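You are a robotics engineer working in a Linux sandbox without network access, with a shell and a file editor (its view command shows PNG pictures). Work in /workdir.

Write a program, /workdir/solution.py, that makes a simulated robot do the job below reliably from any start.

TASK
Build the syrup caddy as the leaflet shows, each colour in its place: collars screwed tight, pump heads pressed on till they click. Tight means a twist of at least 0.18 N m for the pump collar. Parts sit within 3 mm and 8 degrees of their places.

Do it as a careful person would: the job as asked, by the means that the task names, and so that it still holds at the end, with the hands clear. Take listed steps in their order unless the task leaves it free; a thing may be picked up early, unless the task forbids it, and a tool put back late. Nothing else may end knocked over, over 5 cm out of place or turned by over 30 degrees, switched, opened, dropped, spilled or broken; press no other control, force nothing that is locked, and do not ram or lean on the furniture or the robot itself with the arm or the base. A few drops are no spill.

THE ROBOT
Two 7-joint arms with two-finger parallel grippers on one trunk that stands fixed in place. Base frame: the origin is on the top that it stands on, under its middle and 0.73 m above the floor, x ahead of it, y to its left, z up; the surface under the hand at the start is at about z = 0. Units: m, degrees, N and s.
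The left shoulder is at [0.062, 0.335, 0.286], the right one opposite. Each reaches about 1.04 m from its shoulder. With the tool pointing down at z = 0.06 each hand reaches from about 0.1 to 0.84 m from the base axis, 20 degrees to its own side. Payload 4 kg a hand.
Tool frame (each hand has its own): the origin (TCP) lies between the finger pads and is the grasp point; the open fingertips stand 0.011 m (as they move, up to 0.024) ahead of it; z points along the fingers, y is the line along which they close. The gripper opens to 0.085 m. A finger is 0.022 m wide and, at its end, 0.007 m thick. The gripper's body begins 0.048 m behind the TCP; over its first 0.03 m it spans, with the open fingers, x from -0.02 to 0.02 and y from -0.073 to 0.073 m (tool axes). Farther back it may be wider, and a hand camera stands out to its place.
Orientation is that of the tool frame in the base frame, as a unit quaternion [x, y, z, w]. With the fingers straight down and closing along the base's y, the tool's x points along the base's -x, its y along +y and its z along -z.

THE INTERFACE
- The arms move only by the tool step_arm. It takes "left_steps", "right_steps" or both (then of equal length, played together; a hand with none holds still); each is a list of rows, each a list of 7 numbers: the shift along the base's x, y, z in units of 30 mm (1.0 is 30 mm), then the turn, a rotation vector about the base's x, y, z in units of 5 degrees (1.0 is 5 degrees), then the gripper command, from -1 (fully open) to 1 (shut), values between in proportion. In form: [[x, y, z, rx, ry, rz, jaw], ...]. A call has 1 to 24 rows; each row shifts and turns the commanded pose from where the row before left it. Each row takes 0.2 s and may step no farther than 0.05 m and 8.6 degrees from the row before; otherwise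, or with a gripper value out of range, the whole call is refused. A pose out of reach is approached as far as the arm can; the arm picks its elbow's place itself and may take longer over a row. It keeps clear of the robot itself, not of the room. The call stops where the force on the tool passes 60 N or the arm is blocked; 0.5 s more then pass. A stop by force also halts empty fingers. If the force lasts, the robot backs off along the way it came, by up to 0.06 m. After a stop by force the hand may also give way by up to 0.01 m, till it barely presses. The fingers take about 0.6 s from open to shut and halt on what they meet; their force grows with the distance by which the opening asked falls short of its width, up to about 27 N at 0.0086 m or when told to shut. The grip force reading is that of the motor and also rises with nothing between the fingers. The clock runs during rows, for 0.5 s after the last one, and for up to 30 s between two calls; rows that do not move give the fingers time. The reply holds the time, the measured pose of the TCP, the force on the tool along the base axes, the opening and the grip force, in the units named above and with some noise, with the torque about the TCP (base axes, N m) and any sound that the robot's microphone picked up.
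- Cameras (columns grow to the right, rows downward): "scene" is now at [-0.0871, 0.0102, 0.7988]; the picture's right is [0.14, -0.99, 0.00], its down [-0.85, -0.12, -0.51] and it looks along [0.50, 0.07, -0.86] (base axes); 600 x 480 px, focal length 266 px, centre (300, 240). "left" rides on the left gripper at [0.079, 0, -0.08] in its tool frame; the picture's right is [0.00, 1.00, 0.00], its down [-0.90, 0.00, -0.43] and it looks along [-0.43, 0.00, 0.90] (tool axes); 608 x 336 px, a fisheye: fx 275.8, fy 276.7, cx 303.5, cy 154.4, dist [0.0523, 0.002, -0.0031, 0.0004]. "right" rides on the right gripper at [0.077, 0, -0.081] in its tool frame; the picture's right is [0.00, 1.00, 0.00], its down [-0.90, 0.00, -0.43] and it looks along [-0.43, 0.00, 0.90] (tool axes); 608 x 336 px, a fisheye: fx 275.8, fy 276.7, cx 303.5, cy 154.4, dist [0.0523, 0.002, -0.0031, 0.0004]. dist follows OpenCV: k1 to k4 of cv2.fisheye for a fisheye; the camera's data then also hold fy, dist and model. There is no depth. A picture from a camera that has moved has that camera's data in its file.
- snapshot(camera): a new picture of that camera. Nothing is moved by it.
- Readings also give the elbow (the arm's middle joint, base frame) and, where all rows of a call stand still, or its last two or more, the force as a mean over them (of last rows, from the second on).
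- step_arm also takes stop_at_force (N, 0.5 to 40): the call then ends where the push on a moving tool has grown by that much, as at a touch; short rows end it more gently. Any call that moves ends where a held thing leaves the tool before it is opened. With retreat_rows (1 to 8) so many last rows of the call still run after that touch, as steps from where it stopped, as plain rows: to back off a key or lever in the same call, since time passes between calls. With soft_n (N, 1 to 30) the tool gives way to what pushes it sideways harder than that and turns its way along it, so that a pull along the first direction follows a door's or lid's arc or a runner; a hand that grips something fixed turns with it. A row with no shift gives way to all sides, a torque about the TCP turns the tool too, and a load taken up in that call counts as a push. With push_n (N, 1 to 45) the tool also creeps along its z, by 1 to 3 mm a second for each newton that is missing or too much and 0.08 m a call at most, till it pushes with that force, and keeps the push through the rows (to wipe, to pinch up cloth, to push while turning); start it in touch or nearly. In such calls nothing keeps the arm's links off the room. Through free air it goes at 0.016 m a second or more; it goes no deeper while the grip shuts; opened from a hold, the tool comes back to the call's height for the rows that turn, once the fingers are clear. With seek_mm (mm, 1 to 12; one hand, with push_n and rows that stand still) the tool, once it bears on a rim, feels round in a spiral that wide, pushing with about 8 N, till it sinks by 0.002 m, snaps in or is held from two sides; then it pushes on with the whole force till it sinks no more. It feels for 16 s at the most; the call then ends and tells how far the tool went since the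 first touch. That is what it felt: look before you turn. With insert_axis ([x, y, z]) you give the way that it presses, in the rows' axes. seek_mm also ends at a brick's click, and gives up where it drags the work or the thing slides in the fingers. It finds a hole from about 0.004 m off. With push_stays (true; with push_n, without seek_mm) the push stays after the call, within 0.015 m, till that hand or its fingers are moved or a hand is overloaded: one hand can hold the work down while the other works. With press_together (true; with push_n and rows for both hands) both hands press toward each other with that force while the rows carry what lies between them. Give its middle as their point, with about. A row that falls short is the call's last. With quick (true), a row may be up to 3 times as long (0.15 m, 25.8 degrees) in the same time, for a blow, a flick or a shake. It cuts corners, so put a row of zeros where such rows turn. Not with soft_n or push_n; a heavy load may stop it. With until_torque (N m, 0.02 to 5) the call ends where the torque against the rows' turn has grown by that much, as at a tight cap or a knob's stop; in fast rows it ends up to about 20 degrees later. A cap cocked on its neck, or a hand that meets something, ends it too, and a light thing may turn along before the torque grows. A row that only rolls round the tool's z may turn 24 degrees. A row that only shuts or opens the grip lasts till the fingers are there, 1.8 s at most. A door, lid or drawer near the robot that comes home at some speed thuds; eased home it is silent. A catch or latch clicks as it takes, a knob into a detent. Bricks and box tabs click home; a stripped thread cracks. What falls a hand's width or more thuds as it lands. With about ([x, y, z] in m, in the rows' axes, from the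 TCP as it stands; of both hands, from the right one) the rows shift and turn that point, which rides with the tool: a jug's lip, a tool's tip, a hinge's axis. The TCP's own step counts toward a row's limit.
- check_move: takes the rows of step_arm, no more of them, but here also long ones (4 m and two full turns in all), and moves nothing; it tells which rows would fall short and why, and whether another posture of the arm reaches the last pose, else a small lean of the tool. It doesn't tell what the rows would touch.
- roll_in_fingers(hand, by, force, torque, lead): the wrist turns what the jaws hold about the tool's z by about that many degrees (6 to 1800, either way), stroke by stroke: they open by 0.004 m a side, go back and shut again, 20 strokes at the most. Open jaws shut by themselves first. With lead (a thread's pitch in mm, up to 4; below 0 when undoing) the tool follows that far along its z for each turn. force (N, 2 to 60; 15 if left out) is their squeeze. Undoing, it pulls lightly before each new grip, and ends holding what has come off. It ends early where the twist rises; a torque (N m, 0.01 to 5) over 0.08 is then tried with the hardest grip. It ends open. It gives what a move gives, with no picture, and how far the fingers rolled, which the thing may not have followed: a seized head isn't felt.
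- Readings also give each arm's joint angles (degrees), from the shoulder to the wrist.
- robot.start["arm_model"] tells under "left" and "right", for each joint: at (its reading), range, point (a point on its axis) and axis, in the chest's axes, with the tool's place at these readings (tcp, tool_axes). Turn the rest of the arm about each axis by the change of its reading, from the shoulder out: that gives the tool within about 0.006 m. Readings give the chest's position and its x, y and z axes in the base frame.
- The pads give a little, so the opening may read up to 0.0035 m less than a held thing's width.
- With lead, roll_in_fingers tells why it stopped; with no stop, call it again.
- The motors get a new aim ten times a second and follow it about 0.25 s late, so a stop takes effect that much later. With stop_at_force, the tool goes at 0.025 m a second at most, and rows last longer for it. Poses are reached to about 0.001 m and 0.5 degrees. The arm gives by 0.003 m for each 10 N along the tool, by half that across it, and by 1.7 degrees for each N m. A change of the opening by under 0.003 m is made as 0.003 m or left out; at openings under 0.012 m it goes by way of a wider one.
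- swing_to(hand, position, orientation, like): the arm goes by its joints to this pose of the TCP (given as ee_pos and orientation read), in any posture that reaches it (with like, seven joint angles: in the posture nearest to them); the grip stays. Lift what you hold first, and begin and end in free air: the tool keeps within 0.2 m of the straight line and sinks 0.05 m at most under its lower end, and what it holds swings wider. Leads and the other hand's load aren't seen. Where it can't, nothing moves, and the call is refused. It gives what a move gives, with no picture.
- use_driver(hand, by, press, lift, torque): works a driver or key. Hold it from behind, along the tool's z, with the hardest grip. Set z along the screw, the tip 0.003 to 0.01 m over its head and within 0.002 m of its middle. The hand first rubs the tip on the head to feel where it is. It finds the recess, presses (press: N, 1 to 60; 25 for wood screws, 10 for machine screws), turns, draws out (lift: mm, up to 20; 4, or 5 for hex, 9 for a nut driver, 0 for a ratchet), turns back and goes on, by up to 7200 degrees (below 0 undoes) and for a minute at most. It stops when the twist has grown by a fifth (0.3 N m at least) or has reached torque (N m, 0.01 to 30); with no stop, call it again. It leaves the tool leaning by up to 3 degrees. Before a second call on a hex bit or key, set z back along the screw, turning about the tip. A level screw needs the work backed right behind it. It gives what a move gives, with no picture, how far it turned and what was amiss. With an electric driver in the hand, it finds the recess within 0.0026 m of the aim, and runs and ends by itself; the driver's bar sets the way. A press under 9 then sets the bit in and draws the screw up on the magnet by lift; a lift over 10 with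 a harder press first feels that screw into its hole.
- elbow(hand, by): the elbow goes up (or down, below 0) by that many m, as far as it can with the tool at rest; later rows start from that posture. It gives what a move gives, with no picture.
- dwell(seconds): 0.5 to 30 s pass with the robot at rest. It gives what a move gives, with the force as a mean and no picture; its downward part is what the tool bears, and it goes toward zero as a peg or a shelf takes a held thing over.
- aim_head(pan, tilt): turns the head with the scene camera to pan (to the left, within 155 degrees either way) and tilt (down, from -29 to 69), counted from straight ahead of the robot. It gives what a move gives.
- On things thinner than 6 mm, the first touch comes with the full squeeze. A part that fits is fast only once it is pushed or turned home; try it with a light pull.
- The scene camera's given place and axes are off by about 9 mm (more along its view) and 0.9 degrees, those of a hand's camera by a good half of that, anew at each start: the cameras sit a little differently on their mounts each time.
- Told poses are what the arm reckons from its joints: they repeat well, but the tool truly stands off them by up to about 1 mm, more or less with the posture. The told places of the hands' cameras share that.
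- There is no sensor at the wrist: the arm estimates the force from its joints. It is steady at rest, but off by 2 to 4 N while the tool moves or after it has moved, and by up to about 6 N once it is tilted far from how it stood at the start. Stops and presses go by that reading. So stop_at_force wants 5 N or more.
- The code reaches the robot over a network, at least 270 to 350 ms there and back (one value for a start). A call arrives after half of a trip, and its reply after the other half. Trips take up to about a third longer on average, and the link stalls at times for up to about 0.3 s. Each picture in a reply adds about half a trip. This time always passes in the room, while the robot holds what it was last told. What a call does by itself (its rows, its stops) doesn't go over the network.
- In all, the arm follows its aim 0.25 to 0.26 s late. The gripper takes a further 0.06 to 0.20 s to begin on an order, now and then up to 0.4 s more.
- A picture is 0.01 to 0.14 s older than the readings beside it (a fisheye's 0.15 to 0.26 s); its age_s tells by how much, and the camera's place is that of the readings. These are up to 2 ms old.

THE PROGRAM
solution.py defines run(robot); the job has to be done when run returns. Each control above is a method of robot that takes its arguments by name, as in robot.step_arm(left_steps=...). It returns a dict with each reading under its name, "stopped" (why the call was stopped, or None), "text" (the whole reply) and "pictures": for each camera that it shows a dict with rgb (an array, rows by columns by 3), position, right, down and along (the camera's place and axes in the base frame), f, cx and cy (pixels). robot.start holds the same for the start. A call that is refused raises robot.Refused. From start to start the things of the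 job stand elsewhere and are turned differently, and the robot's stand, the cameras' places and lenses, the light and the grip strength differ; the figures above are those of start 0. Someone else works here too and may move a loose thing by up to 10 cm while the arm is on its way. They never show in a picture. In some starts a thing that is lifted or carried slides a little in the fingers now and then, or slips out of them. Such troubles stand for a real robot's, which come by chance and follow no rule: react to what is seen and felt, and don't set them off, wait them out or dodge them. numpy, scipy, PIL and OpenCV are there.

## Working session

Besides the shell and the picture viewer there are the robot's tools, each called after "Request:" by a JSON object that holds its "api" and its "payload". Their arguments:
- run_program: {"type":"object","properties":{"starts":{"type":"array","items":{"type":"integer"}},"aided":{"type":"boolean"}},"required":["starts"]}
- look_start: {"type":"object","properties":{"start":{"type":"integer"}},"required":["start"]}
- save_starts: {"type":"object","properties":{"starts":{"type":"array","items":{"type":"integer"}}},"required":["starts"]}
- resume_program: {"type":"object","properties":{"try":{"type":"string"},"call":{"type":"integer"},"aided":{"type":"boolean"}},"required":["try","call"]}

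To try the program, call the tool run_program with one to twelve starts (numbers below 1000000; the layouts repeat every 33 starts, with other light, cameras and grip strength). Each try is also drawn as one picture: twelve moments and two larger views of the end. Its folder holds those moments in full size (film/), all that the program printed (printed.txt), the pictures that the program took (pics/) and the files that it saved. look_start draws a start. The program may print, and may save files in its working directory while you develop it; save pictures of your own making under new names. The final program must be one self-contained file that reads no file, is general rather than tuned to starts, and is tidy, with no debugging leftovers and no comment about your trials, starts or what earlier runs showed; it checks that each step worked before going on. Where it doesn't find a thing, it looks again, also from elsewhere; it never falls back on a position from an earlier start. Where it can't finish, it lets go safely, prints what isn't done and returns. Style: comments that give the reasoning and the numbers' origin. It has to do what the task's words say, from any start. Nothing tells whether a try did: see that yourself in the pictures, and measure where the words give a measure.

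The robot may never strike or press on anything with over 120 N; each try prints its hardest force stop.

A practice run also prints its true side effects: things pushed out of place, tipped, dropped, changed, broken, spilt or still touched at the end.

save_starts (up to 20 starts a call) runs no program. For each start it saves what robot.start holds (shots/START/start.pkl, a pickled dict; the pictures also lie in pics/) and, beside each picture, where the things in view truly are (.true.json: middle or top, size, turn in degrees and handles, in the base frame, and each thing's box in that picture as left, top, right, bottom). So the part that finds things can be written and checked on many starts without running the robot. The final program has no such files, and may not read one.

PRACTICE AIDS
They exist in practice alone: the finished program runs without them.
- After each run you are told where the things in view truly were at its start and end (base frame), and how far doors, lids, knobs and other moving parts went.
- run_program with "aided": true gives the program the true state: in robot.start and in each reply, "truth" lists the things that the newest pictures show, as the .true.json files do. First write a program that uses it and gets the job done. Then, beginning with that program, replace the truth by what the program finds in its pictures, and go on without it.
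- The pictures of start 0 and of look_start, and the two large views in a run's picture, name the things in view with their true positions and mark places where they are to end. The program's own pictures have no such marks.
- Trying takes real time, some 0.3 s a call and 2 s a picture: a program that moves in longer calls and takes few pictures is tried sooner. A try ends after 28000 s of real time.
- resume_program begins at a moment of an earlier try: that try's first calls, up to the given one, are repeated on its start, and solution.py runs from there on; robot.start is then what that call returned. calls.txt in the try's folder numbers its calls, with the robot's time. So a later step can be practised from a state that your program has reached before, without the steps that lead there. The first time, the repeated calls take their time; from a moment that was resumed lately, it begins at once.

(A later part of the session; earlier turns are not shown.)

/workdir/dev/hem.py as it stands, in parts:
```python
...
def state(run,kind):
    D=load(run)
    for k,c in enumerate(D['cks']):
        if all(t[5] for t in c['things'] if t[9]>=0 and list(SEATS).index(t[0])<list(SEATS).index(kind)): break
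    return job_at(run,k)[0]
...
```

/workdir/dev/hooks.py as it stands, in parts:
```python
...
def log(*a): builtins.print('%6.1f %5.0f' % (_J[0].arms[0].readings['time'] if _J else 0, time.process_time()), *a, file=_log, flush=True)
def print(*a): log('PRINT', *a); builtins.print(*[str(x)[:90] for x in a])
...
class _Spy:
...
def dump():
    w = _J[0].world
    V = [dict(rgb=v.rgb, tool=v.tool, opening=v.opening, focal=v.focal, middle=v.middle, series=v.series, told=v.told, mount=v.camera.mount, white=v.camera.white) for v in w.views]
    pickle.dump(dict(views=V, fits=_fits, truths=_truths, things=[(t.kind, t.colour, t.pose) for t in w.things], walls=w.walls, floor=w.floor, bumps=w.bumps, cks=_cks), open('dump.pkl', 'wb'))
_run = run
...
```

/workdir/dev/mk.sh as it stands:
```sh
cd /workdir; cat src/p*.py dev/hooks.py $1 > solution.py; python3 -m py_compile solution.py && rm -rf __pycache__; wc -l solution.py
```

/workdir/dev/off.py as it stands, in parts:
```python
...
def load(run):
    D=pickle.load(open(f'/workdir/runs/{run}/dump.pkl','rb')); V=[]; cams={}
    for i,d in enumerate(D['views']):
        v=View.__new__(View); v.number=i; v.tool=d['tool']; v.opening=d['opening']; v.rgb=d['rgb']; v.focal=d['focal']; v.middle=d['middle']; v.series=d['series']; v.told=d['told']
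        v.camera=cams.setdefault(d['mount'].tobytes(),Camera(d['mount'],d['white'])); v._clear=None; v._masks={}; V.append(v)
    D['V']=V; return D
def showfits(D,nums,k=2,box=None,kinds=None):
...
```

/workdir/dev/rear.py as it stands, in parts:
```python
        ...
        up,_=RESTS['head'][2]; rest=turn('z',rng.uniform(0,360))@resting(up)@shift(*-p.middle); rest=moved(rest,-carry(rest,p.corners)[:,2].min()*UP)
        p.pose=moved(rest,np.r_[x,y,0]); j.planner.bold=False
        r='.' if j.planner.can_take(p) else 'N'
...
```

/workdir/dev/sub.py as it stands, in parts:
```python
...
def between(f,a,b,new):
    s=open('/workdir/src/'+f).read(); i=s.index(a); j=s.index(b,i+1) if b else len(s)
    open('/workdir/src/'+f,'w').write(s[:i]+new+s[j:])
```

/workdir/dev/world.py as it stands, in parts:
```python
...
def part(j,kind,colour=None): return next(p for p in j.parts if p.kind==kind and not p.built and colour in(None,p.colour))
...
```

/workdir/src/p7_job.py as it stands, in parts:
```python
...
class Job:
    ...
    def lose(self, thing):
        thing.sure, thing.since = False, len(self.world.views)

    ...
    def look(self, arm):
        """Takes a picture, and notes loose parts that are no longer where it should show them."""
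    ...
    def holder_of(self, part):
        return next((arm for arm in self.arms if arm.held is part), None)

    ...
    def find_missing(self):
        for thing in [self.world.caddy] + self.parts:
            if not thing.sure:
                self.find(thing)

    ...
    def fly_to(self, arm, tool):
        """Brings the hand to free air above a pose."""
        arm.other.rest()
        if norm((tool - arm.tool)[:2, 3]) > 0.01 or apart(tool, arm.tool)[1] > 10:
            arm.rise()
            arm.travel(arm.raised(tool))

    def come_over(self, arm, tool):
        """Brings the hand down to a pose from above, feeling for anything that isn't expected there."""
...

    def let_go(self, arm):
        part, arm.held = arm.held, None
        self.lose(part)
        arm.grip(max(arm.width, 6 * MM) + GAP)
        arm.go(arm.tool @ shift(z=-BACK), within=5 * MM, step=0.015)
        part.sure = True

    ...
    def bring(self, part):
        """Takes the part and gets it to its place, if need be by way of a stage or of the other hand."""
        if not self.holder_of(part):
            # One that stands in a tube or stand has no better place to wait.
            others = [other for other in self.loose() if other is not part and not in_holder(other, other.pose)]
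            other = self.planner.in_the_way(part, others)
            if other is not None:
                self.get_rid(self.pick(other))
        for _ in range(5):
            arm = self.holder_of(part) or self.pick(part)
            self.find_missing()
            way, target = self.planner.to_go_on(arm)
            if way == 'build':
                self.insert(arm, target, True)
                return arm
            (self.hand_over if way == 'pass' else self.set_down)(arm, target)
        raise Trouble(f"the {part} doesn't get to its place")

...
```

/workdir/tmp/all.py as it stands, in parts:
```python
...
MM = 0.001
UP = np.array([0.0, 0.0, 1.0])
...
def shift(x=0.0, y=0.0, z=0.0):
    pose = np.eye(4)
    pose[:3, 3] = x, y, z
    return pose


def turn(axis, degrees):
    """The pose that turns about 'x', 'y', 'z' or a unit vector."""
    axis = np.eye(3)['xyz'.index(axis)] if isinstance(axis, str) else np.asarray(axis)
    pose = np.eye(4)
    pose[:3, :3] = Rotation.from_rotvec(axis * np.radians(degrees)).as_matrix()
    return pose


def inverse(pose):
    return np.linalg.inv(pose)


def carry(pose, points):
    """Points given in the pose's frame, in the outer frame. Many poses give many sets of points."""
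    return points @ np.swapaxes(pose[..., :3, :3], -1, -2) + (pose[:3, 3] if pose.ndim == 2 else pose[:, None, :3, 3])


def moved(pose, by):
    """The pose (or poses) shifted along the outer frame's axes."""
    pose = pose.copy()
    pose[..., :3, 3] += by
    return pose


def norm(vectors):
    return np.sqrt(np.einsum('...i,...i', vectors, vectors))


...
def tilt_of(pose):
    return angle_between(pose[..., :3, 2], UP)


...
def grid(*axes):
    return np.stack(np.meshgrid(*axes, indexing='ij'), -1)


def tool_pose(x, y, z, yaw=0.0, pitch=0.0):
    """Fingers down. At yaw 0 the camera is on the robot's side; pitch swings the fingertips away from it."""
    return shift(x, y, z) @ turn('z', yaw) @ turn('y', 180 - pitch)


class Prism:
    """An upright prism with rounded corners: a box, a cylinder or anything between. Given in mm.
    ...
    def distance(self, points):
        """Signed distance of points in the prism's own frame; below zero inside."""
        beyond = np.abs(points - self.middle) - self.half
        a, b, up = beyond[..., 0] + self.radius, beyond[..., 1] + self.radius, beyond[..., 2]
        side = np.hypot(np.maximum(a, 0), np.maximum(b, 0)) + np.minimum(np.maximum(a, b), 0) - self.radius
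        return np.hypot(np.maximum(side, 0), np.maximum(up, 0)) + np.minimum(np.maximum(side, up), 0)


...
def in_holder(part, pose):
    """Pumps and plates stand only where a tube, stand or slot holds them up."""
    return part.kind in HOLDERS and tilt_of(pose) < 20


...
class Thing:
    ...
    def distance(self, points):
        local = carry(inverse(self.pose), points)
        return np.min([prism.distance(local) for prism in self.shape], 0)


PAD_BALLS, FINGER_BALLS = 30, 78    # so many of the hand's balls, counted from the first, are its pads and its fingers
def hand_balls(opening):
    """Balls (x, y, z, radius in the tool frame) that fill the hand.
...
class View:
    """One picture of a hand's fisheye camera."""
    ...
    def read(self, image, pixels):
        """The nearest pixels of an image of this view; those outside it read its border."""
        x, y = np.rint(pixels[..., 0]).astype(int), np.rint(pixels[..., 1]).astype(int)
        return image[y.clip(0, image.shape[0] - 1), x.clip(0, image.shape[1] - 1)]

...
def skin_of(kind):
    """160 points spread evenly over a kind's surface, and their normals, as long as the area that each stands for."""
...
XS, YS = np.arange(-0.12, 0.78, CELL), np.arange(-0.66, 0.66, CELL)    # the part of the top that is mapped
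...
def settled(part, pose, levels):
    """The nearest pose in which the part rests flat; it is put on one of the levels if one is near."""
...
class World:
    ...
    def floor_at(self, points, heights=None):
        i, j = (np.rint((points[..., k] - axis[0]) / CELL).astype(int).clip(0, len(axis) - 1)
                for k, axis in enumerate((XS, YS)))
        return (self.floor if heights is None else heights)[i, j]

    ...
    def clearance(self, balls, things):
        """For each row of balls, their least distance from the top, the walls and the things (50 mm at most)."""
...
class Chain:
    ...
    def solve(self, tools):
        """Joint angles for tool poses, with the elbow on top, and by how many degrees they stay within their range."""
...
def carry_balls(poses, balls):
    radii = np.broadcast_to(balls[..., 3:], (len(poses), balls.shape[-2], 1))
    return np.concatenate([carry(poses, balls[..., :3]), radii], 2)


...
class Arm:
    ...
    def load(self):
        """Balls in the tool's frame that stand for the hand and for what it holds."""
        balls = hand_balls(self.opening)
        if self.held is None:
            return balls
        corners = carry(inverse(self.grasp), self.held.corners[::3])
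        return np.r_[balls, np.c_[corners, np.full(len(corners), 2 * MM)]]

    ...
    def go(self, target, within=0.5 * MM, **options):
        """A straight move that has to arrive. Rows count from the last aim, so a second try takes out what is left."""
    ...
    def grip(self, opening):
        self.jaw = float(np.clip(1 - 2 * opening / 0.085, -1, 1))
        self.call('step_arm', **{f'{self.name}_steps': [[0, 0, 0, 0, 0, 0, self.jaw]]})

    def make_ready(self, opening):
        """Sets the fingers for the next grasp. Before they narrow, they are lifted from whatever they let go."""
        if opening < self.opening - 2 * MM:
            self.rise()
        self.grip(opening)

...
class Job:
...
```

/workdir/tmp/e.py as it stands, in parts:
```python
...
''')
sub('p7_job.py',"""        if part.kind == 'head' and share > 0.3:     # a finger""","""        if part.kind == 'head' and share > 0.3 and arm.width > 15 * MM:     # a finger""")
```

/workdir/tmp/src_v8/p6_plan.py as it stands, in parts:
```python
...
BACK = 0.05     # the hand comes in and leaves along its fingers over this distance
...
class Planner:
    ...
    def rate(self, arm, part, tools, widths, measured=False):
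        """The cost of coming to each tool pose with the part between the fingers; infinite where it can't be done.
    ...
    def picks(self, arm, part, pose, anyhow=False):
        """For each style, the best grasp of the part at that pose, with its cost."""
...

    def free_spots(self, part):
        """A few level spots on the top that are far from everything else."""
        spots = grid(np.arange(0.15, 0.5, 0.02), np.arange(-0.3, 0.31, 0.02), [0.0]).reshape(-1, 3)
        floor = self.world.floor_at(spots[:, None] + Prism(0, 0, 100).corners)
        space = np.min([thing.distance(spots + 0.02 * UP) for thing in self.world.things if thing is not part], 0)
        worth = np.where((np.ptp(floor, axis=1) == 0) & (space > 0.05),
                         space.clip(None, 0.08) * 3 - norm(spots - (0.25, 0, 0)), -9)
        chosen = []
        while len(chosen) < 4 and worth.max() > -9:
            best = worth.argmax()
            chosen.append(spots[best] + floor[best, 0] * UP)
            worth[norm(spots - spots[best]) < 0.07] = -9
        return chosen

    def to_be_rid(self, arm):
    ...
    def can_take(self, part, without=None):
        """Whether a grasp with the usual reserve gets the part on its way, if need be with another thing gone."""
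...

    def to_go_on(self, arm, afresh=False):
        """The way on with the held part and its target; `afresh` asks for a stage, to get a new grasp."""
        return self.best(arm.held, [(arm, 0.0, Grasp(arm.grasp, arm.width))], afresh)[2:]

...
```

```bash
cd /workdir; cat dev/sub.py; python3 - <<'E'
import re
def sub(f,a,b):
    s=open(f).read(); assert s.count(a)==1,(f,a,s.count(a)); open(f,'w').write(s.replace(a,b))
sub('src/p6_plan.py','''    def free_spots(self, part):
        """A few level spots on the top that are far from everything else."""
        spots = grid(np.arange(0.15, 0.5, 0.02), np.arange(-0.3, 0.31, 0.02), [0.0]).reshape(-1, 3)
        floor = self.world.floor_at(spots[:, None] + Prism(0, 0, 100).corners)
        space = np.min([thing.distance(spots + 0.02 * UP) for thing in self.world.things if thing is not part], 0)
        worth = np.where((np.ptp(floor, axis=1) == 0) & (space > 0.05),
                         space.clip(None, 0.08) * 3 - norm(spots - (0.25, 0, 0)), -9)
        chosen = []
        while len(chosen) < 4 and worth.max() > -9:
            best = worth.argmax()
            chosen.append(spots[best] + floor[best, 0] * UP)
            worth[norm(spots - spots[best]) < 0.07] = -9
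        return chosen
''','''    def space_at(self, part, spots):
        """How far spots on the top are from everything but the part (80 mm at most), and whether they are level."""
        floor = self.world.floor_at(spots[:, None] + Prism(0, 0, 100).corners)
        space = np.min([thing.distance(spots + 0.02 * UP) for thing in self.world.things if thing is not part], 0)
        return space.clip(None, 0.08), np.ptp(floor, axis=1) == 0

    def free_spots(self, part):
        """A few level spots on the top that are far from everything else."""
        spots = grid(np.arange(0.15, 0.5, 0.02), np.arange(-0.3, 0.31, 0.02), [0.0]).reshape(-1, 3)
        space, level = self.space_at(part, spots)
        worth = np.where(level & (space > 0.05), 3 * space - norm(spots - (0.25, 0, 0)), -9)
        chosen = []
        while len(chosen) < 4 and worth.max() > -9:
            best = spots[worth.argmax()]
            chosen.append(best + self.world.floor_at(best) * UP)
            worth[norm(spots - best) < 0.07] = -9
        return chosen
''')
sub('src/p6_plan.py','''    def to_go_on(self, arm, afresh=False):''','''    def is_stuck(self, part):
        """Whether a fallen part had better be dragged into the open than be grasped where it lies.

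        A flat plate follows a fingertip truly, whereas a grasp of it needs room and level ground on both sides.
        Round parts may roll away, so for them it is the last resort.
        """
        if part.kind == 'bottle' or in_holder(part, part.pose):
            return False
        misses = sum(norm(pose[:3, 3] - part.centre) < 0.035 for pose in self.failed)
        if part.kind == 'plate':
            return misses > 0 or 6 < np.degrees(np.arccos(abs(part.pose[2, 1]))) < 45 or not self.can_take(part)
        return misses > 2 or self.bold and not any(self.picks(arm, part, part.pose, True) for arm in self.arms)

    def slides(self, part):
        """Straight ways of up to 0.16 m on which the part gets into the open, the best first, each as shifts."""
        world, skin = self.world, carry(part.pose, skin_of(part.kind)[0][:60])
        ways = np.array([np.outer(np.arange(17) * 0.01, turn('z', yaw)[:3, 0]) for yaw in range(0, 360, 10)])
        points = skin + ways[:, :, None]
        beside = np.min([thing.distance(points) for thing in world.things if thing is not part], 0)
        above = points[..., 2] - world.floor_at(points)
        # It may brush what it touches now, but go no deeper into anything. Once it has left a board, it sinks.
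        deep = np.sum(beside < -MM, -1) + np.sum(above < -3 * MM, -1)
        free = np.logical_and.accumulate(deep <= deep[:, :1], 1)
        ways[..., 2] = -np.maximum.accumulate(np.minimum(beside, above).min(-1).clip(0), 1)
        spots = (part.centre + ways).reshape(-1, 3) * (1, 1, 0)
        space, level = self.space_at(part, spots)
        worth = 3 * space + 0.05 * level - 0.3 * norm(spots - (0.25, 0, 0)) - 3 * world.floor_at(spots, world.bumps)
        worth = np.where(free, worth.reshape(free.shape), -9)
        gains = worth - worth[0, 0] - 0.1 * norm(ways)
        return [ways[way, :step + 1] for way, step in zip(*np.unravel_index(np.argsort(-gains, None), gains.shape))
                if gains[way, step] > 0.015]

    def to_drag(self, part):
        """The arm, its pose with the shut fingertips on the part, and the shift to drag it by; None if there's none."""
        line = part.centre + np.outer(np.arange(0, 0.03, 0.5 * MM), UP)
        top = carry(part.pose, part.corners)[:, 2].max() if part.kind != 'plate' else \\
            line[part.distance(line) < 0.5 * MM][-1, 2]
        turned = np.array([tool_pose(0, 0, 0, yaw, pitch) @ turn('x', roll)
                           for yaw in range(0, 360, 15) for pitch in range(-45, 46, 15) for roll in (-20, 0, 20)])
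        shut, pads = hand_balls(0), carry_balls(turned, hand_balls(0)[:PAD_BALLS])
        lows = pads[..., 2] - pads[..., 3]
        weights = np.exp((lows.min(1, keepdims=True) - lows) / MM)[..., None]       # the lowest ones touch
        tips = np.sum(weights * pads[..., :3], 1) / weights.sum(1) * (1, 1, 0) + np.outer(lows.min(1), UP)
        tools = moved(turned, part.centre * (1, 1, 0) + top * UP - tips)
        starts = [(cost, arm, tool) for arm in self.arms
                  for cost, tool in zip(self.rate(arm, part, tools, np.zeros(len(tools))), tools) if cost < np.inf]
        starts = sorted(starts, key=lambda start: start[0])[:60]
        others = [thing for thing in self.world.things if thing is not part]
        for way in self.slides(part)[:120] if starts else ():
            plans = []
            for arm in self.arms:
                own = [(cost, tool) for cost, who, tool in starts if who is arm]
                if own:
                    ends = self.rate(arm, part, moved(np.array([tool for _, tool in own]), way[-1]), np.zeros(len(own)))
                    plans += [(first + second, arm, tool) for (first, tool), second in zip(own, ends) if second < np.inf]
            for _, arm, tool in sorted(plans, key=lambda plan: plan[0]):
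                poses = moved(np.tile(tool, (len(way), 1, 1)), way)
                if arm.chain.solve(poses)[1].min() > 2 and self.world.clearance(carry_balls(poses, shut), others).min() > 2 * MM:
                    return arm, tool, way[-1] * (1, 1, 0)
        return None

    def to_go_on(self, arm, afresh=False):''')
E
cd dev; cat > dr.py <<'E'
from hem import *
kind=sys.argv[1]; L=pickle.load(open(f'/workdir/tmp/hem_{kind}.pkl','rb')); J={}
for run,i,pose,r in L:
    if r=='.': continue
    j=J.get(run) or J.setdefault(run,state(run,kind)); p=j.parts[i]; old=p.pose; p.pose=pose; j.planner.bold=r=='N'; out=''
    for n in range(3):
        t0=time.time(); d=j.planner.to_drag(p)
        if d is None: out+=' none(%d ways)'%len(j.planner.slides(p)); break
        arm,tool,by=d; p.pose=moved(p.pose,by); p.pose=settled(p,p.pose,[0]); p.pose=moved(p.pose,(j.world.floor_at(p.centre)-carry(p.pose,p.corners)[:,2].min())*UP)
        ok=j.planner.can_take(p); out+=' %s t%d by%s %.1fs %s'%(arm.name[0],180-tilt_of(tool),(by*1000).round()[:2],time.time()-t0,ok)
        if ok: break
    print(run[-3:],r,(carry(pose,p.middle)*1000).round(),out,flush=True); p.pose=old
E
(python3 dr.py head > ../tmp/o1.txt 2>&1 &); python3 dr.py plate; sleep 60; cat ../tmp/o1.txt
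```

```text
def sub(f,*pairs):
    s=open('/workdir/src/'+f).read()
    for a,b in zip(pairs[::2],pairs[1::2]):
        assert a in s,(f,a); s=s.replace(a,b)
    open('/workdir/src/'+f,'w').write(s)
def between(f,a,b,new):
    s=open('/workdir/src/'+f).read(); i=s.index(a); j=s.index(b,i+1) if b else len(s)
    open('/workdir/src/'+f,'w').write(s[:i]+new+s[j:])
135 b [ 300. -193.   11.]  l t19 by[-115.   96.] 2.9s True
135 b [ 277. -290.   11.]  r t15 by[  55. -150.] 1.8s True
132 b [ 326. -228.   20.]  l t0 by[-148.   26.] 6.4s True
132 b [ 289. -134.   22.]  l t14 by[-103.  123.] 5.4s True
135 b [ 286. -202.   22.]  l t14 by[-103.  123.] 3.6s True
135 b [ 343. -136.   13.]  l t15 by[-158.   28.] 3.8s True
135 b [ 274. -250.   22.]  l t0 by[-98. -17.] 2.2s True
135 N [ 345. -189.   22.]  none(210 ways)
137 b [ 281. -263.   22.]  l t0 by[-69.  40.] 2.9s True
140 b [ 295. -137.   22.]  none(116 ways)
140 b [ 329. -185.   22.]  l t0 by[-150.    0.] 3.6s True
Traceback (most recent call last):
  File "/workdir/dev/dr.py", line 7, in <module>
    t0=time.time(); d=j.planner.to_drag(p)
                      ~~~~~~~~~~~~~~~~~^^^
  File "/workdir/tmp/all.py", line 1720, in to_drag
    for cost, tool in zip(self.rate(arm, part, tools, np.zeros(len(tools))), tools) if cost < np.inf]
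                          ~~~~~~~~~^^^^^^^^^^^^^^^^^^^^^^^^^^^^^^^^^^^^^^^^
  File "/workdir/tmp/all.py", line 1490, in rate
    gaps[rows] = np.minimum(gaps[rows], self.world.clearance(everything, obstacles))
                                        ~~~~~~~~~~~~~~~~~~~~^^^^^^^^^^^^^^^^^^^^^^^
  File "/workdir/tmp/all.py", line 865, in clearance
    gaps = centres[..., 2] - self.floor_at(centres, self.bumps) + 2 * MM      # heights are known best
                             ~~~~~~~~~~~~~^^^^^^^^^^^^^^^^^^^^^
  File "/workdir/tmp/all.py", line 848, in floor_at
    return (self.floor if heights is None else heights)[i, j]
           ~~~~~~~~~~~~~~~~~~~~~~~~~~~~~~~~~~~~~~~~~~~~^^^^^^
IndexError: index 150 is out of bounds for axis 0 with size 150Traceback (most recent call last):
  File "/workdir/dev/dr.py", line 7, in <module>
    t0=time.time(); d=j.planner.to_drag(p)
                      ~~~~~~~~~~~~~~~~~^^^
  File "/workdir/tmp/all.py", line 1720, in to_drag
    for cost, tool in zip(self.rate(arm, part, tools, np.zeros(len(tools))), tools) if cost < np.inf]
                          ~~~~~~~~~^^^^^^^^^^^^^^^^^^^^^^^^^^^^^^^^^^^^^^^^
  File "/workdir/tmp/all.py", line 1490, in rate
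    gaps[rows] = np.minimum(gaps[rows], self.world.clearance(everything, obstacles))
                                        ~~~~~~~~~~~~~~~~~~~~^^^^^^^^^^^^^^^^^^^^^^^
  File "/workdir/tmp/all.py", line 865, in clearance
    gaps = centres[..., 2] - self.floor_at(centres, self.bumps) + 2 * MM      # heights are known best
                             ~~~~~~~~~~~~~^^^^^^^^^^^^^^^^^^^^^
  File "/workdir/tmp/all.py", line 848, in floor_at
    return (self.floor if heights is None else heights)[i, j]
           ~~~~~~~~~~~~~~~~~~~~~~~~~~~~~~~~~~~~~~~~~~~~^^^^^^
IndexError: index 156 is out of bounds for axis 0 with size 150
```

```bash
cd /workdir/dev; python3 - <<'E'
s=open('off.py').read()
s=s.replace("    D['V']=V; return D","    for k in('floor','bumps'): D[k]=np.pad(D[k],((len(XS)-len(D[k]),0),(0,0)))\n    D['V']=V; return D")
open('off.py','w').write(s)
E
(python3 dr.py head > ../tmp/o1.txt 2>&1 &); python3 dr.py plate; sleep 75; cat ../tmp/o1.txt
```

```text
135 b [ 300. -193.   11.]  l t19 by[-115.   96.] 3.4s True
135 b [ 277. -290.   11.]  l t0 by[-123.  103.] 2.8s True
137 N [ 445. -183.   11.]  l t0 by[ 38. 103.] 3.4s True
140 N [ 399. -117.   11.]  l t0 by[ 38. 103.] 3.3s True
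140 b [243. -96.   8.]  r t15 by[-58.  69.] 3.3s True
145 b [ 458. -330.   11.]  r t0 by[-19.  23.] 2.1s True
145 b [ 448. -221.   11.]  r t0 by[40. 69.] 3.4s True
150 b [ 328. -198.   11.]  r t48 by[-80. 139.] 3.1s True
150 N [ 304. -243.   11.]  l t0 by[16. 89.] 1.9s True
150 b [ 404. -180.   11.]  r t14 by[-139.   80.] 3.2s True
150 N [ 303. -213.   11.]  l t0 by[-55. 150.] 3.7s True
132 b [ 326. -228.   20.]  l t14 by[ -26. -148.] 8.3s True
132 b [ 289. -134.   22.]  l t14 by[-103.  123.] 6.2s True
135 b [ 286. -202.   22.]  l t14 by[-103.  123.] 4.9s True
135 b [ 343. -136.   13.]  l t15 by[-158.   28.] 4.9s True
135 b [ 274. -250.   22.]  l t19 by[-118.  -21.] 1.5s False l t15 by[ 28. 158.] 4.8s True
135 N [ 345. -189.   22.]  none(208 ways)
137 b [ 281. -263.   22.]  l t0 by[-100.   84.] 3.9s True
140 b [ 295. -137.   22.]  none(109 ways)
140 b [ 329. -185.   22.]  l t0 by[-150.    0.] 4.1s True
140 b [390.  77.  13.]  r t19 by[ 46. -39.] 5.6s True
145 b [ 307. -183.   13.]  l t0 by[-80. 139.] 6.6s True
145 b [ 434. -284.   22.]  r t0 by[ 55. 150.] 4.5s True
145 b [ 436. -312.   20.]  r t24 by[  -0. -160.] 2.6s True
145 b [ 516. -221.   22.]  r t0 by[-26. 148.] 6.3s True
145 N [376. -89.  26.]  none(26 ways)
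150 b [ 495. -102.   13.]  none(0 ways)
150 b [ 592. -214.   13.]  none(200 ways)
150 b [432. -12.  26.]  none(25 ways)
150 b [ 375. -103.   24.]  r t19 by[-122.   44.] 4.1s True
150 b [ 634. -268.   13.]  r t0 by[-49.  -9.] 2.9s True
```

```bash
cd /workdir/dev; python3 - <<'E'
from sub import *
between('p6_plan.py','    def is_stuck(self, part):','    def to_go_on(self','''    def is_stuck(self, part):
        """Whether this is a fallen plate that lacks room or level ground for a grasp, or that a grasp has missed."""
        slant = np.degrees(np.arccos(min(abs(part.pose[2, 1]), 1)))
        missed = any(norm(pose[:3, 3] - part.centre) < 0.035 for pose in self.failed)
        return part.kind == 'plate' and slant < 45 and (slant > 6 or missed or not self.can_take(part))

    def slides(self, plate):
        """Straight ways of up to 0.16 m that get a lying plate more into the open, the best first, as rows of shifts."""
        world, skin = self.world, carry(plate.pose, skin_of('plate')[0][:60])
        ways = np.array([np.outer(np.arange(17) * 0.01, turn('z', yaw)[:3, 0]) for yaw in range(0, 360, 10)])
        points = skin + ways[:, :, None]
        beside = np.min([thing.distance(points) for thing in world.things if thing is not plate], 0)
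        above = points[..., 2] - world.floor_at(points)
        # It may brush what it touches now, but go no deeper into anything. Once it has left a board, it sinks.
        deep = np.sum(beside < -MM, -1) + np.sum(above < -3 * MM, -1)
        free = np.logical_and.accumulate(deep <= deep[:, :1], 1)
        ways[..., 2] = -np.maximum.accumulate(np.minimum(beside, above).min(-1).clip(0), 1)
        spots = (plate.centre + ways).reshape(-1, 3) * (1, 1, 0)
        space, level = self.space_at(plate, spots)
        worth = 3 * space + 0.05 * level - 0.3 * norm(spots - (0.25, 0, 0)) - 3 * world.floor_at(spots, world.bumps)
        gains = np.where(free, worth.reshape(free.shape) - worth[0] - 0.1 * norm(ways), 0)
        return [ways[way, :step + 1] for way, step in zip(*np.unravel_index(np.argsort(-gains, None), gains.shape))
                if gains[way, step] > 0.015]

    def to_drag(self, plate):
        """An arm, its pose with the shut fingertips on a lying plate, and a shift to drag that by; None if none is free."""
        turned = np.array([tool_pose(0, 0, 0, yaw, pitch) @ turn('x', roll)
                           for yaw in range(0, 360, 15) for pitch in range(-45, 46, 15) for roll in (-20, 0, 20)])
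        pads = carry_balls(turned, hand_balls(0)[:PAD_BALLS])
        lows = pads[..., :3] - pads[..., 3:] * UP
        touching = lows[..., 2:] < lows[..., 2:].min(1, keepdims=True) + MM
        tools = moved(turned, plate.centre + 2 * MM * UP - np.mean(lows, 1, where=touching))

        def rated(arm, poses):
            return self.rate(arm, plate, poses, np.zeros(len(poses)))

        starts = [(arm, costs, np.argsort(costs)[:30]) for arm in self.arms for costs in [rated(arm, tools)]]
        for way in self.slides(plate)[:120]:
            plans = [(costs[k] + more, arm, tools[k]) for arm, costs, best in starts if costs.min() < np.inf
                     for k, more in zip(best, rated(arm, moved(tools[best], way[-1])))]
            for cost, arm, tool in sorted(plans, key=lambda plan: plan[0])[:6]:
                if cost < np.inf and rated(arm, moved(np.tile(tool, (len(way), 1, 1)), way)).max() < np.inf:
                    return arm, tool, way[-1] * (1, 1, 0)
        return None

''')
sub('p7_job.py','''    def let_go(self, arm):''','''    def drag(self, plate, arm, tool, by):
        """Draws a lying plate along under the shut fingertips. Their pads hold it better than the top does."""
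        arm.make_ready(0)
        self.fly_to(arm, tool @ shift(z=-BACK))
        self.look(arm)
        if not all(part.sure for part in self.parts):
            return
        self.planner.failed.append(tool)        # should the plate stay here, it is tried another way
        self.come_over(arm, tool @ shift(z=-BACK))
        self.lose(plate)
        try:
            arm.go(tool @ shift(z=-8 * MM), within=1.5 * MM, step=0.004, stop_at_force=9)
            arm.line(tool @ shift(z=6 * MM), step=0.0015, stop_at_force=5)
            arm.line(moved(arm.tool, by), step=0.004, push_n=8, stop_at_force=12)    # 5 N is enough to take it along
            plate.pose = moved(plate.pose, (arm.tool - tool)[:3, 3])
        finally:
            arm.go(arm.tool @ shift(z=-BACK), within=5 * MM, step=0.015)

    def let_go(self, arm):''',
'''        if not self.holder_of(part):
            # One that stands''','''        if not self.holder_of(part):
            for _ in range(2):
                plan = self.planner.is_stuck(part) and self.planner.to_drag(part)
                if plan:
                    self.drag(part, *plan)
                    self.find_missing()
            # One that stands''')
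s=open('dr.py').read().replace("j.planner.bold=r=='N'","j.planner.bold=False"); open('dr.py','w').write(s)
E
echo "_wrap(Planner, 'is_stuck'); _wrap(Planner, 'to_drag'); _wrap(Job, 'drag', enter=True)" >> hooks.py
python3 dr.py plate; cd ..; for n in 198 221; do echo $n; grep -c . runs/037_start$n/calls.txt; done; python3 - <<'E'
for n,a,b in((198,415,445),(221,440,600)):
    L=[l.split() for l in open(f'/workdir/runs/037_start{n}/calls.txt')]
    print(n,' '.join(f"{l[0]}{l[3][:2]}" for l in L if a<=int(l[0])<=b))
E
```

```text
135 b [ 300. -193.   11.]  r t19 by[-54.  45.] 22.3s True
135 b [ 277. -290.   11.]  l t0 by[-123.  103.] 2.8s True
137 N [ 445. -183.   11.]  l t0 by[ 38. 103.] 3.1s True
140 N [ 399. -117.   11.]  l t0 by[ 38. 103.] 2.7s True
140 b [243. -96.   8.]  l t24 by[-58.  69.] 3.2s True
145 b [ 458. -330.   11.]  r t0 by[-19.  23.] 1.7s True
145 b [ 448. -221.   11.]  r t0 by[40. 69.] 3.2s True
150 b [ 328. -198.   11.]  r t48 by[-80. 139.] 2.8s True
150 N [ 304. -243.   11.]  l t0 by[16. 89.] 1.2s True
150 b [ 404. -180.   11.]  r t14 by[-139.   80.] 2.6s True
150 N [ 303. -213.   11.]  l t0 by[-55. 150.] 2.9s True
198
647
221
517
198 415st 416sw 417sw 418sn 419st 420sn 421st 422st 423st 424st 425st 426st 427sn 428sw 429st 430sw 431sn 432sw 433sn 434sw 435sw 436sn 437sw 438sn 439sw 440sn 441sw 442sn 443st 444sw 445sn
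221 440st 441sw 442sn 443sw 444sn 445sw 446sn 447sw 448sn 449sw 450sn 451sw 452sn 453st 454sw 455sn 456st 457st 458sn 459st 460st 461st 462st 463st 464st 465st 466st 467sw 468sw 469sw 470sw 471sn 472sw 473sn 474sw 475sn 476sw 477sn 478sw 479sn 480sw 481sw 482sw 483sn 484sw 485sw 486sw 487sn 488sw 489sn 490sw 491sn 492sw 493sn 494sw 495sn 496sw 497sw 498sw 499sn 500sw 501sw 502sw 503sn 504sw 505sn 506sw 507sn 508sw 509sn 510sw 511sn 512sw 513sw 514sw 515sn 516sw 517sw
```

Request:
{"api": "save_starts", "payload": {"starts": [198,221,201]}}

```text
shots/198: start.pkl, pics/000_scene.true.json, pics/000_right.true.json, pics/000_left.true.json
shots/221: start.pkl, pics/000_scene.true.json, pics/000_right.true.json, pics/000_left.true.json
shots/201: start.pkl, pics/000_scene.true.json, pics/000_right.true.json, pics/000_left.true.json
```

```bash
cd /workdir; cat > dev/res.py <<'E'


# ---- go on from the end of an unaided try (development only) ----
import glob, json
_n0 = int(os.getcwd().split('start')[-1].split('_')[0]); _R0 = '/workdir/runs/037_start%d' % _n0
_OPEN = {198: ['ginger plate'], 221: ['mango plate'], 201: ['mango head', 'lime plate', 'mango plate', 'ginger plate']}[_n0]
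_lr = Job.learn_room
def learn_room(j):
    w = j.world
    mount = shift(0.078, 0, -0.08); mount[:3, :3] = Rotation.from_matrix(np.c_[[0, 1, 0], [-.9, 0, -.43], [-.43, 0, .9]]).as_matrix()
    pics = [p for p in sorted(glob.glob(_R0 + '/pics/*.png'), key=lambda p: int(p.split('/')[-1].split('_')[0])) if '/000_' not in p]
    for i, p in enumerate(pics[:18]):
        d = json.load(open(p[:-3] + 'json')); d['rgb'] = np.ascontiguousarray(cv2.imread(p)[..., ::-1]); d['dist'] = np.array(d['dist'])
        v = View(i, d, j.arms['right' in p].camera, None, 0.085); v.tool = v.told @ inverse(mount); w.views.append(v); _truths.append(None)
    j.survey = lambda arm, aside=0: [v for v in w.views if v.camera is arm.camera]
    _lr(j); del j.survey
    for p in j.parts:
        if str(p) not in _OPEN: p.pose, p.built, p.fast, p.sure = w.caddy.pose @ p.seat, True, True, True
        elif str(p) == _OPEN[0]: j.lose(p)
    for a in j.arms: a.grip(0.085)
    j.lose(w.caddy)
Job.learn_room = learn_room
_run2 = run
def run(robot):
    s = pickle.load(open('/workdir/shots/%d/start.pkl' % _n0, 'rb')); s.update(robot.start)
    spy = _Spy(robot); spy.start = s
    try: _run(spy)
    except Exception: log(traceback.format_exc()); builtins.print('CRASH', traceback.format_exc()[-300:])
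    finally: log('end'); dump()
E
sh dev/mk.sh dev/res.py; tail -2 runs/037_start{198,221,201}/calls.txt
```

```text
2562 solution.py
tail: option used in invalid context -- 2
```

Request:
{"api": "resume_program", "payload": {"try": "037_start221", "call": 517, "aided": true}}

```text
start 221: the program ran to its end; ended at 2101 s after 198 calls; force stops 0; side effects: none; picture: runs/040_start221/film.png
truly, at the start (base frame, m): syrup caddy middle [0.38, 0.0, 0.023], turned -90.0 degrees; lime pump bottle middle [0.49, 0.122, 0.053], turned -129.0 degrees; syrup pump middle [0.303, -0.23, 0.078], turned -87.0 degrees; lime name plate middle [0.396, -0.345, 0.027], turned -87.0 degrees; mango pump bottle middle [0.162, 0.344, 0.053], turned -39.0 degrees; syrup pump middle [0.389, -0.226, 0.078], turned -87.0 degrees; mango name plate middle [0.482, -0.34, 0.027], turned -87.0 degrees; ginger pump bottle middle [0.374, 0.204, 0.062], turned -50.0 degrees; syrup pump middle [0.475, -0.221, 0.078], turned -87.0 degrees; ginger name plate middle [0.31, -0.349, 0.027], turned -87.0 degrees; pump collar middle [0.253, 0.011, 0.011], turned -35.0 degrees; pump head middle [0.306, -0.284, 0.021], turned 84.0 degrees; pump collar middle [0.248, 0.451, 0.011], turned 3.0 degrees; pump head middle [0.216, -0.155, 0.012], turned 144.0 degrees; pump collar middle [0.498, -0.072, 0.011], turned -118.0 degrees; pump head middle [0.391, -0.283, 0.021], turned -87.0 degrees
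truly, at the end (base frame, m): syrup caddy middle [0.38, 0.0, 0.023], turned -90.0 degrees; lime pump bottle middle [0.396, 0.087, 0.066], turned -90.0 degrees; syrup pump middle [0.397, -0.088, 0.092], turned -99.0 degrees; lime name plate middle [0.34, 0.088, 0.031], turned 90.0 degrees; mango pump bottle middle [0.396, -0.001, 0.066], turned 0.0 degrees; syrup pump middle [0.397, 0.087, 0.092], turned -61.0 degrees; mango name plate middle [0.34, 0.0, 0.031], turned -90.0 degrees; ginger pump bottle middle [0.396, -0.088, 0.066], turned -90.0 degrees; syrup pump middle [0.396, 0.0, 0.092], turned -44.0 degrees; ginger name plate middle [0.34, -0.088, 0.031], turned 90.0 degrees; pump collar middle [0.396, -0.088, 0.116], turned -75.0 degrees; pump head middle [0.384, 0.087, 0.162], turned -91.0 degrees; pump collar middle [0.396, 0.087, 0.116], turned 27.0 degrees; pump head middle [0.383, -0.001, 0.162], turned -89.0 degrees; pump collar middle [0.396, -0.001, 0.116], turned -11.0 degrees; pump head middle [0.384, -0.088, 0.162], turned -89.0 degrees
Trying again: no way was found to get the mango plate to its place.
Trying again: no way was found to get the mango plate to its place.
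Trying again: the mango plate slipped out of the fingers.
The caddy is built.
```

```bash
cd /workdir; W=190 sh dev/L 040_start221 0 9999 'swing_to|    fit|look_at|  search' | head -120
```

```text
1498 = recognise (metal caddy) -> 0.5897 [380.1 0.1 -0.2|t0.3 y-90.0]
1498 = recognise (lime bottle) -> 0.6273 [490.2 122.2 1.4|t0.1 y51.0]
1498 = recognise (mango bottle) -> 0.6472 [160.0 344.8 1.4|t0.1 y51.8]
1498 = recognise (ginger bottle) -> 0.6527 [373.4 203.6 9.4|t0.2 y129.9]
1498 = recognise (white pump) -> 0.7745 [389.2 -226.2 9.4|t0.2 y0.9]
1498 = recognise (white pump) -> 0.7704 [474.7 -221.8 9.5|t0.2 y-1.6]
1498 = recognise (white pump) -> 0.7605 [302.9 -230.2 9.4|t0.0 y-0.9]
1498 = recognise (lime head) -> 0.7148 [292.4 -282.8 9.2|t0.0 y-6.3]
1498 = recognise (mango head) -> 0.7614 [207.1 -165.2 1.0|t0.1 y53.7]
1498 = recognise (ginger head) -> 0.7122 [404.0 -282.8 8.9|t0.0 y-176.6]
1498 = recognise (lime plate) -> 0.647 [395.3 -344.8 9.6|t0.3 y93.8]
1498 = recognise (mango plate) -> 0.5461 [481.8 -340.5 9.0|t0.1 y94.6]
1498 = recognise (ginger plate) -> 0.6861 [309.0 -349.5 9.1|t0.1 y92.3]
1498 = recognise (black collar) -> 0.6643 [246.4 452.6 -0.1|t0.1 y-6.5]
1498 = recognise (black collar) -> 0.6932 [497.8 -72.3 -0.1|t0.2 y-2.2]
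1498 = recognise (black collar) -> 0.5359 [253.1 11.5 0.4|t0.0 y2.8]
1529 1 st l {1} [349.6 309.4 660.3|t145.1 y-0.0] F [-0.6, 0.7, -0.6] w 0.0852 
1531 2 st r {1} [350.0 -310.1 660.1|t144.9 y-0.2] F [0.7, 1.1, 0.0] w 0.0852 
1531 CK 0 call 2
1531 > build_in (mango plate)
1531 > find (metal caddy)
1552 = recognise (metal caddy True [3.80e-01 1.00e-04 2.23e-02]) -> 0.06304 [89.7 216.2 0.0|t0.0 y-0.0] ERR[-290.3  216.2   -0.5] true t0 y-90.0
1582 = recognise (metal caddy True [3.80e-01 1.00e-04 2.23e-02]) -> 0.035 [-75.0 -1.7 0.0|t0.0 y180.0] ERR[-455.    -1.7   -0.5] true t0 y-90.0
1582 > survey (left)
1625 = recognise (metal caddy) -> 0.5298 [379.8 -0.6 0.8|t0.1 y-89.9] ERR[-0.2 -0.6  0.3] true t0 y-90.0
1657 = recognise (metal caddy True None) -> 0.6709 [379.7 -0.2 1.0|t0.1 y-90.0] ERR[-0.3 -0.2  0.5] true t0 y-90.0
1657 > find (mango plate)
1678 = recognise (mango plate True [ 0.4818 -0.3405  0.027 ]) -> 0.6885 [558.3 -215.6 2.4|t90.0 y-76.6] ERR[-1.2  0.3  0.4] true t90 y-77.0
1699 = recognise (mango plate True [ 0.4818 -0.3405  0.027 ]) -> 0.6813 [558.4 -216.3 2.6|t90.0 y-76.4] ERR[-1.1 -0.6  0.6] true t90 y-77.0
1699 ! to_pick (mango plate) no way was found to get the mango plate to its place
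1699 = is_stuck (mango plate) -> True 
1699 = to_drag (mango plate) -> None 
1699 ! to_pick (mango plate) no way was found to get the mango plate to its place
1699 = is_stuck (mango plate) -> True 
1699 = to_drag (mango plate) -> None 
1699 = in_the_way (mango plate ()) -> None 
1699 ! to_pick (mango plate) no way was found to get the mango plate to its place
1699 ! build_in (mango plate) no way was found to get the mango plate to its place
1699 PRINT Trying again: no way was found to get the mango plate to its place.
1699 CK 1 call 63
1699 > build_in (mango plate)
1699 > find (mango plate)
1723 = recognise (mango plate True [ 0.5409 -0.2206  0.0026]) -> 0.7264 [558.4 -216.0 3.2|t89.9 y-76.6] ERR[-1.1 -0.2  1.2] true t90 y-77.0
1723 ! to_pick (mango plate) no way was found to get the mango plate to its place
1723 = is_stuck (mango plate) -> True 
1723 = to_drag (mango plate) -> None 
1723 ! to_pick (mango plate) no way was found to get the mango plate to its place
1723 = is_stuck (mango plate) -> True 
1723 = to_drag (mango plate) -> None 
1723 = in_the_way (mango plate ()) -> None 
1723 ! to_pick (mango plate) no way was found to get the mango plate to its place
1723 ! build_in (mango plate) no way was found to get the mango plate to its place
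1723 PRINT Trying again: no way was found to get the mango plate to its place.
1723 CK 2 call 71
1723 > build_in (mango plate)
1723 > find (mango plate)
1747 = recognise (mango plate True [ 0.5409 -0.2202  0.0032]) -> 0.735 [558.7 -216.2 3.5|t90.0 y-76.7] ERR[-0.8 -0.3  1.5] true t90 y-77.0
1747 ! to_pick (mango plate) no way was found to get the mango plate to its place
1747 = is_stuck (mango plate) -> True 
1747 = to_drag (mango plate) -> (right [540.0 -222.3 32.0|t165.0 y-120.0] [ 0.0052 -0.0295 -0.    ]) 
1747 > drag (mango plate right [540.0 -222.3 32.0|t165.0 y-120.0] [ 0.0052 -0.0295 -0.    ])
1778 81 st r {1} [545.5 -219.8 211.9|t179.9 y-179.9] F [0.4, -0.8, 0.3] w 0.0 
1779 82 st r {1} [545.1 -219.8 225.2|t179.9 y-179.9] F [1.4, 0.0, -1.1] w 0.0 
1803 85 st r {24, sf: 12} [546.6 -211.1 84.4|t164.7 y-120.2] F [1.3, -0.9, 0.1] w 0.0 
1804 86 st r {1, sf: 12} [547.0 -211.0 78.6|t164.8 y-120.6] F [0.5, -0.8, 0.0] w 0.0 
1807 87 st r {11, sf: 9} [541.1 -221.0 39.9|t164.8 y-120.2] F [2.3, -0.5, -0.1] w 0.0 
1810 88 st r {10, sf: 5} [540.0 -222.9 30.5|t165.3 y-119.6] F [2.1, 0.0, 1.7] w 0.0 stopped in row 10 (right hand): the force on the tool changed by as much as was asked; the commanded pose 
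1812 89 st r {8, 'push_n': 8, sf: 12} [545.9 -251.4 30.4|t165.6 y-119.5] F [0.6, 1.4, 7.0] w 0.0 
1814 90 st r {4} [551.2 -242.5 76.0|t165.3 y-119.6] F [1.3, -1.8, 0.1] w 0.0 
1814 > find (mango plate)
1816 91 st r {4} [551.1 -242.6 224.9|t165.3 y-119.7] F [1.4, -1.5, 0.4] w 0.0 
1842 = recognise (mango plate True [ 0.547  -0.2495  0.0019]) -> 0.7407 [563.9 -245.0 3.1|t90.1 y-77.2] ERR[-0.7  0.   1.1] true t90 y-77.0
1842 ! to_pick (mango plate) no way was found to get the mango plate to its place
1842 = is_stuck (mango plate) -> True 
1842 = to_drag (mango plate) -> (right [546.3 -249.0 30.2|t180.0 y-75.0] [ 0.0386 -0.046  -0.    ]) 
1842 > drag (mango plate right [546.3 -249.0 30.2|t180.0 y-75.0] [ 0.0386 -0.046  -0.    ])
1846 103 st r {1} [438.8 -340.4 226.1|t150.0 y-140.1] F [0.5, 0.3, -0.3] w 0.0 
1856 106 st r {24, sf: 12} [546.5 -248.8 85.7|t179.9 y-75.3] F [1.2, -1.7, -0.2] w 0.0 
1857 107 st r {1, sf: 12} [545.9 -249.2 79.9|t179.9 y-75.3] F [0.9, -1.1, 0.2] w 0.0 
1860 108 st r {11, sf: 9} [546.2 -249.1 38.6|t179.8 y-75.0] F [1.4, 0.0, 0.0] w 0.0 
1863 109 st r {10, sf: 5} [545.9 -248.8 28.4|t179.9 y-75.0] F [0.9, -1.1, 0.7] w 0.0 stopped in row 10 (right hand): the force on the tool changed by as much as was asked; the commanded pose
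1867 110 st r {15, 'push_n': 8, sf: 12} [586.8 -293.5 28.4|t179.7 y-74.7] F [-1.5, 1.4, 9.5] w 0.0 
1868 111 st r {4} [584.5 -295.5 73.1|t179.9 y-74.8] F [1.3, -0.8, 0.4] w 0.0 
1870 112 st r {1} [586.6 -293.7 78.8|t179.9 y-74.8] F [1.2, 0.5, -0.5] w 0.0 
1870 > find (mango plate)
1872 113 st r {4} [587.3 -293.2 224.2|t179.9 y-74.8] F [1.1, -1.0, 0.0] w 0.0 
1897 = recognise (mango plate True [ 0.5868 -0.2935  0.0013]) -> 0.7456 [604.9 -288.6 3.0|t90.0 y-77.5] ERR[ 0.3 -0.5  1. ] true t90 y-77.0
1897 = to_pick (mango plate) -> (right G(7, 270, 90)) 
1897 = in_the_way (mango plate ()) -> None 
1897 = to_pick (mango plate) -> (right G(7, 270, 90)) 
1902 123 st r {1} [611.0 -433.2 226.1|t149.9 y-80.1] F [0.1, -0.4, -0.3] w 0.0504 
1911 126 st r {24, sf: 12} [587.4 -292.6 82.6|t179.8 y-77.5] F [1.0, -0.9, -0.1] w 0.0504 
1912 127 st r {1, sf: 12} [587.6 -292.5 76.7|t179.9 y-77.4] F [1.4, -0.5, -0.5] w 0.0504 
1912 = confirm (mango plate v57) -> True [604.7 -287.2 3.2|t90.0 y-77.4] ERR[0.1 0.9 1.2] true t90 y-77.0
1914 129 st r {1} [587.3 -291.1 78.0|t179.8 y-77.4] F [1.1, -0.9, -0.7] w 0.0504 
1918 130 st r {13, sf: 9} [587.1 -290.9 26.8|t179.5 y-77.4] F [0.2, -1.4, 0.0] w 0.0504 
1919 131 st r {1} [587.2 -291.1 26.8|t179.5 y-77.5] F [0.1, -1.4, 0.1] w 0.0435 
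1921 132 st r {7, sf: 5} [586.6 -290.8 22.5|t179.7 y-77.4] F [0.0, -1.1, 0.8] w 0.0435 stopped in row 7 (right hand): the force on the tool changed by as much as was asked; the commanded pos
1923 133 st r {1} [587.3 -290.5 23.9|t179.5 y-77.4] F [-0.2, -0.9, 2.4] w 0.036 
1927 134 st r {1} [587.0 -291.0 174.0|t179.3 y-77.5] F [0.8, -0.7, -0.4] w 0.0  ('heard', 'thud')
1927 135 st r {11} [587.0 -291.0 174.0|t179.3 y-77.5] F [0.8, -0.7, -0.4] w 0.0 
1927 ! build_in (mango plate) the mango plate slipped out of the fingers
1927 PRINT Trying again: the mango plate slipped out of the fingers.
1927 CK 3 call 135
1927 > build_in (mango plate)
1927 > find (mango plate)
1928 136 st r {2} [587.1 -291.1 225.1|t179.4 y-77.5] F [1.8, -0.9, -0.2] w 0.0 
1945 = recognise (mango plate True [ 0.5873 -0.2916  0.0024]) -> 0.781 [619.7 -293.0 2.5|t89.8 y-85.2] ERR[-0.3 -1.5  0.5] true t90 y-85.0
1945 = to_pick (mango plate) -> (right G(7, 270, 90)) 
1945 = is_stuck (mango plate) -> False 
1945 = to_pick (mango plate) -> (right G(7, 270, 90)) 
1945 = is_stuck (mango plate) -> False 
1945 = to_pick (mango plate) -> (right G(7, 270, 90)) 
1945 = in_the_way (mango plate ()) -> None 
1945 = to_pick (mango plate) -> (right G(7, 270, 90)) 
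1950 143 st r {1} [586.9 -292.8 225.0|t179.8 y100.1] F [0.9, -1.0, 0.3] w 0.0507 
1967 146 st r {24, sf: 12} [601.8 -294.8 82.5|t179.8 y-85.4] F [1.5, -0.4, 1.2] w 0.0507 
1968 147 st r {1, sf: 12} [601.9 -294.7 77.2|t179.8 y-85.4] F [1.5, -0.1, 1.3] w 0.0507 
1968 = confirm (mango plate v62) -> True [619.9 -291.3 3.3|t89.8 y-85.2] ERR[-0.1  0.2  1.4] true t90 y-85.0
1970 149 st r {1} [601.8 -292.3 76.8|t179.8 y-85.4] F [1.5, -0.5, 0.5] w 0.0507 
```

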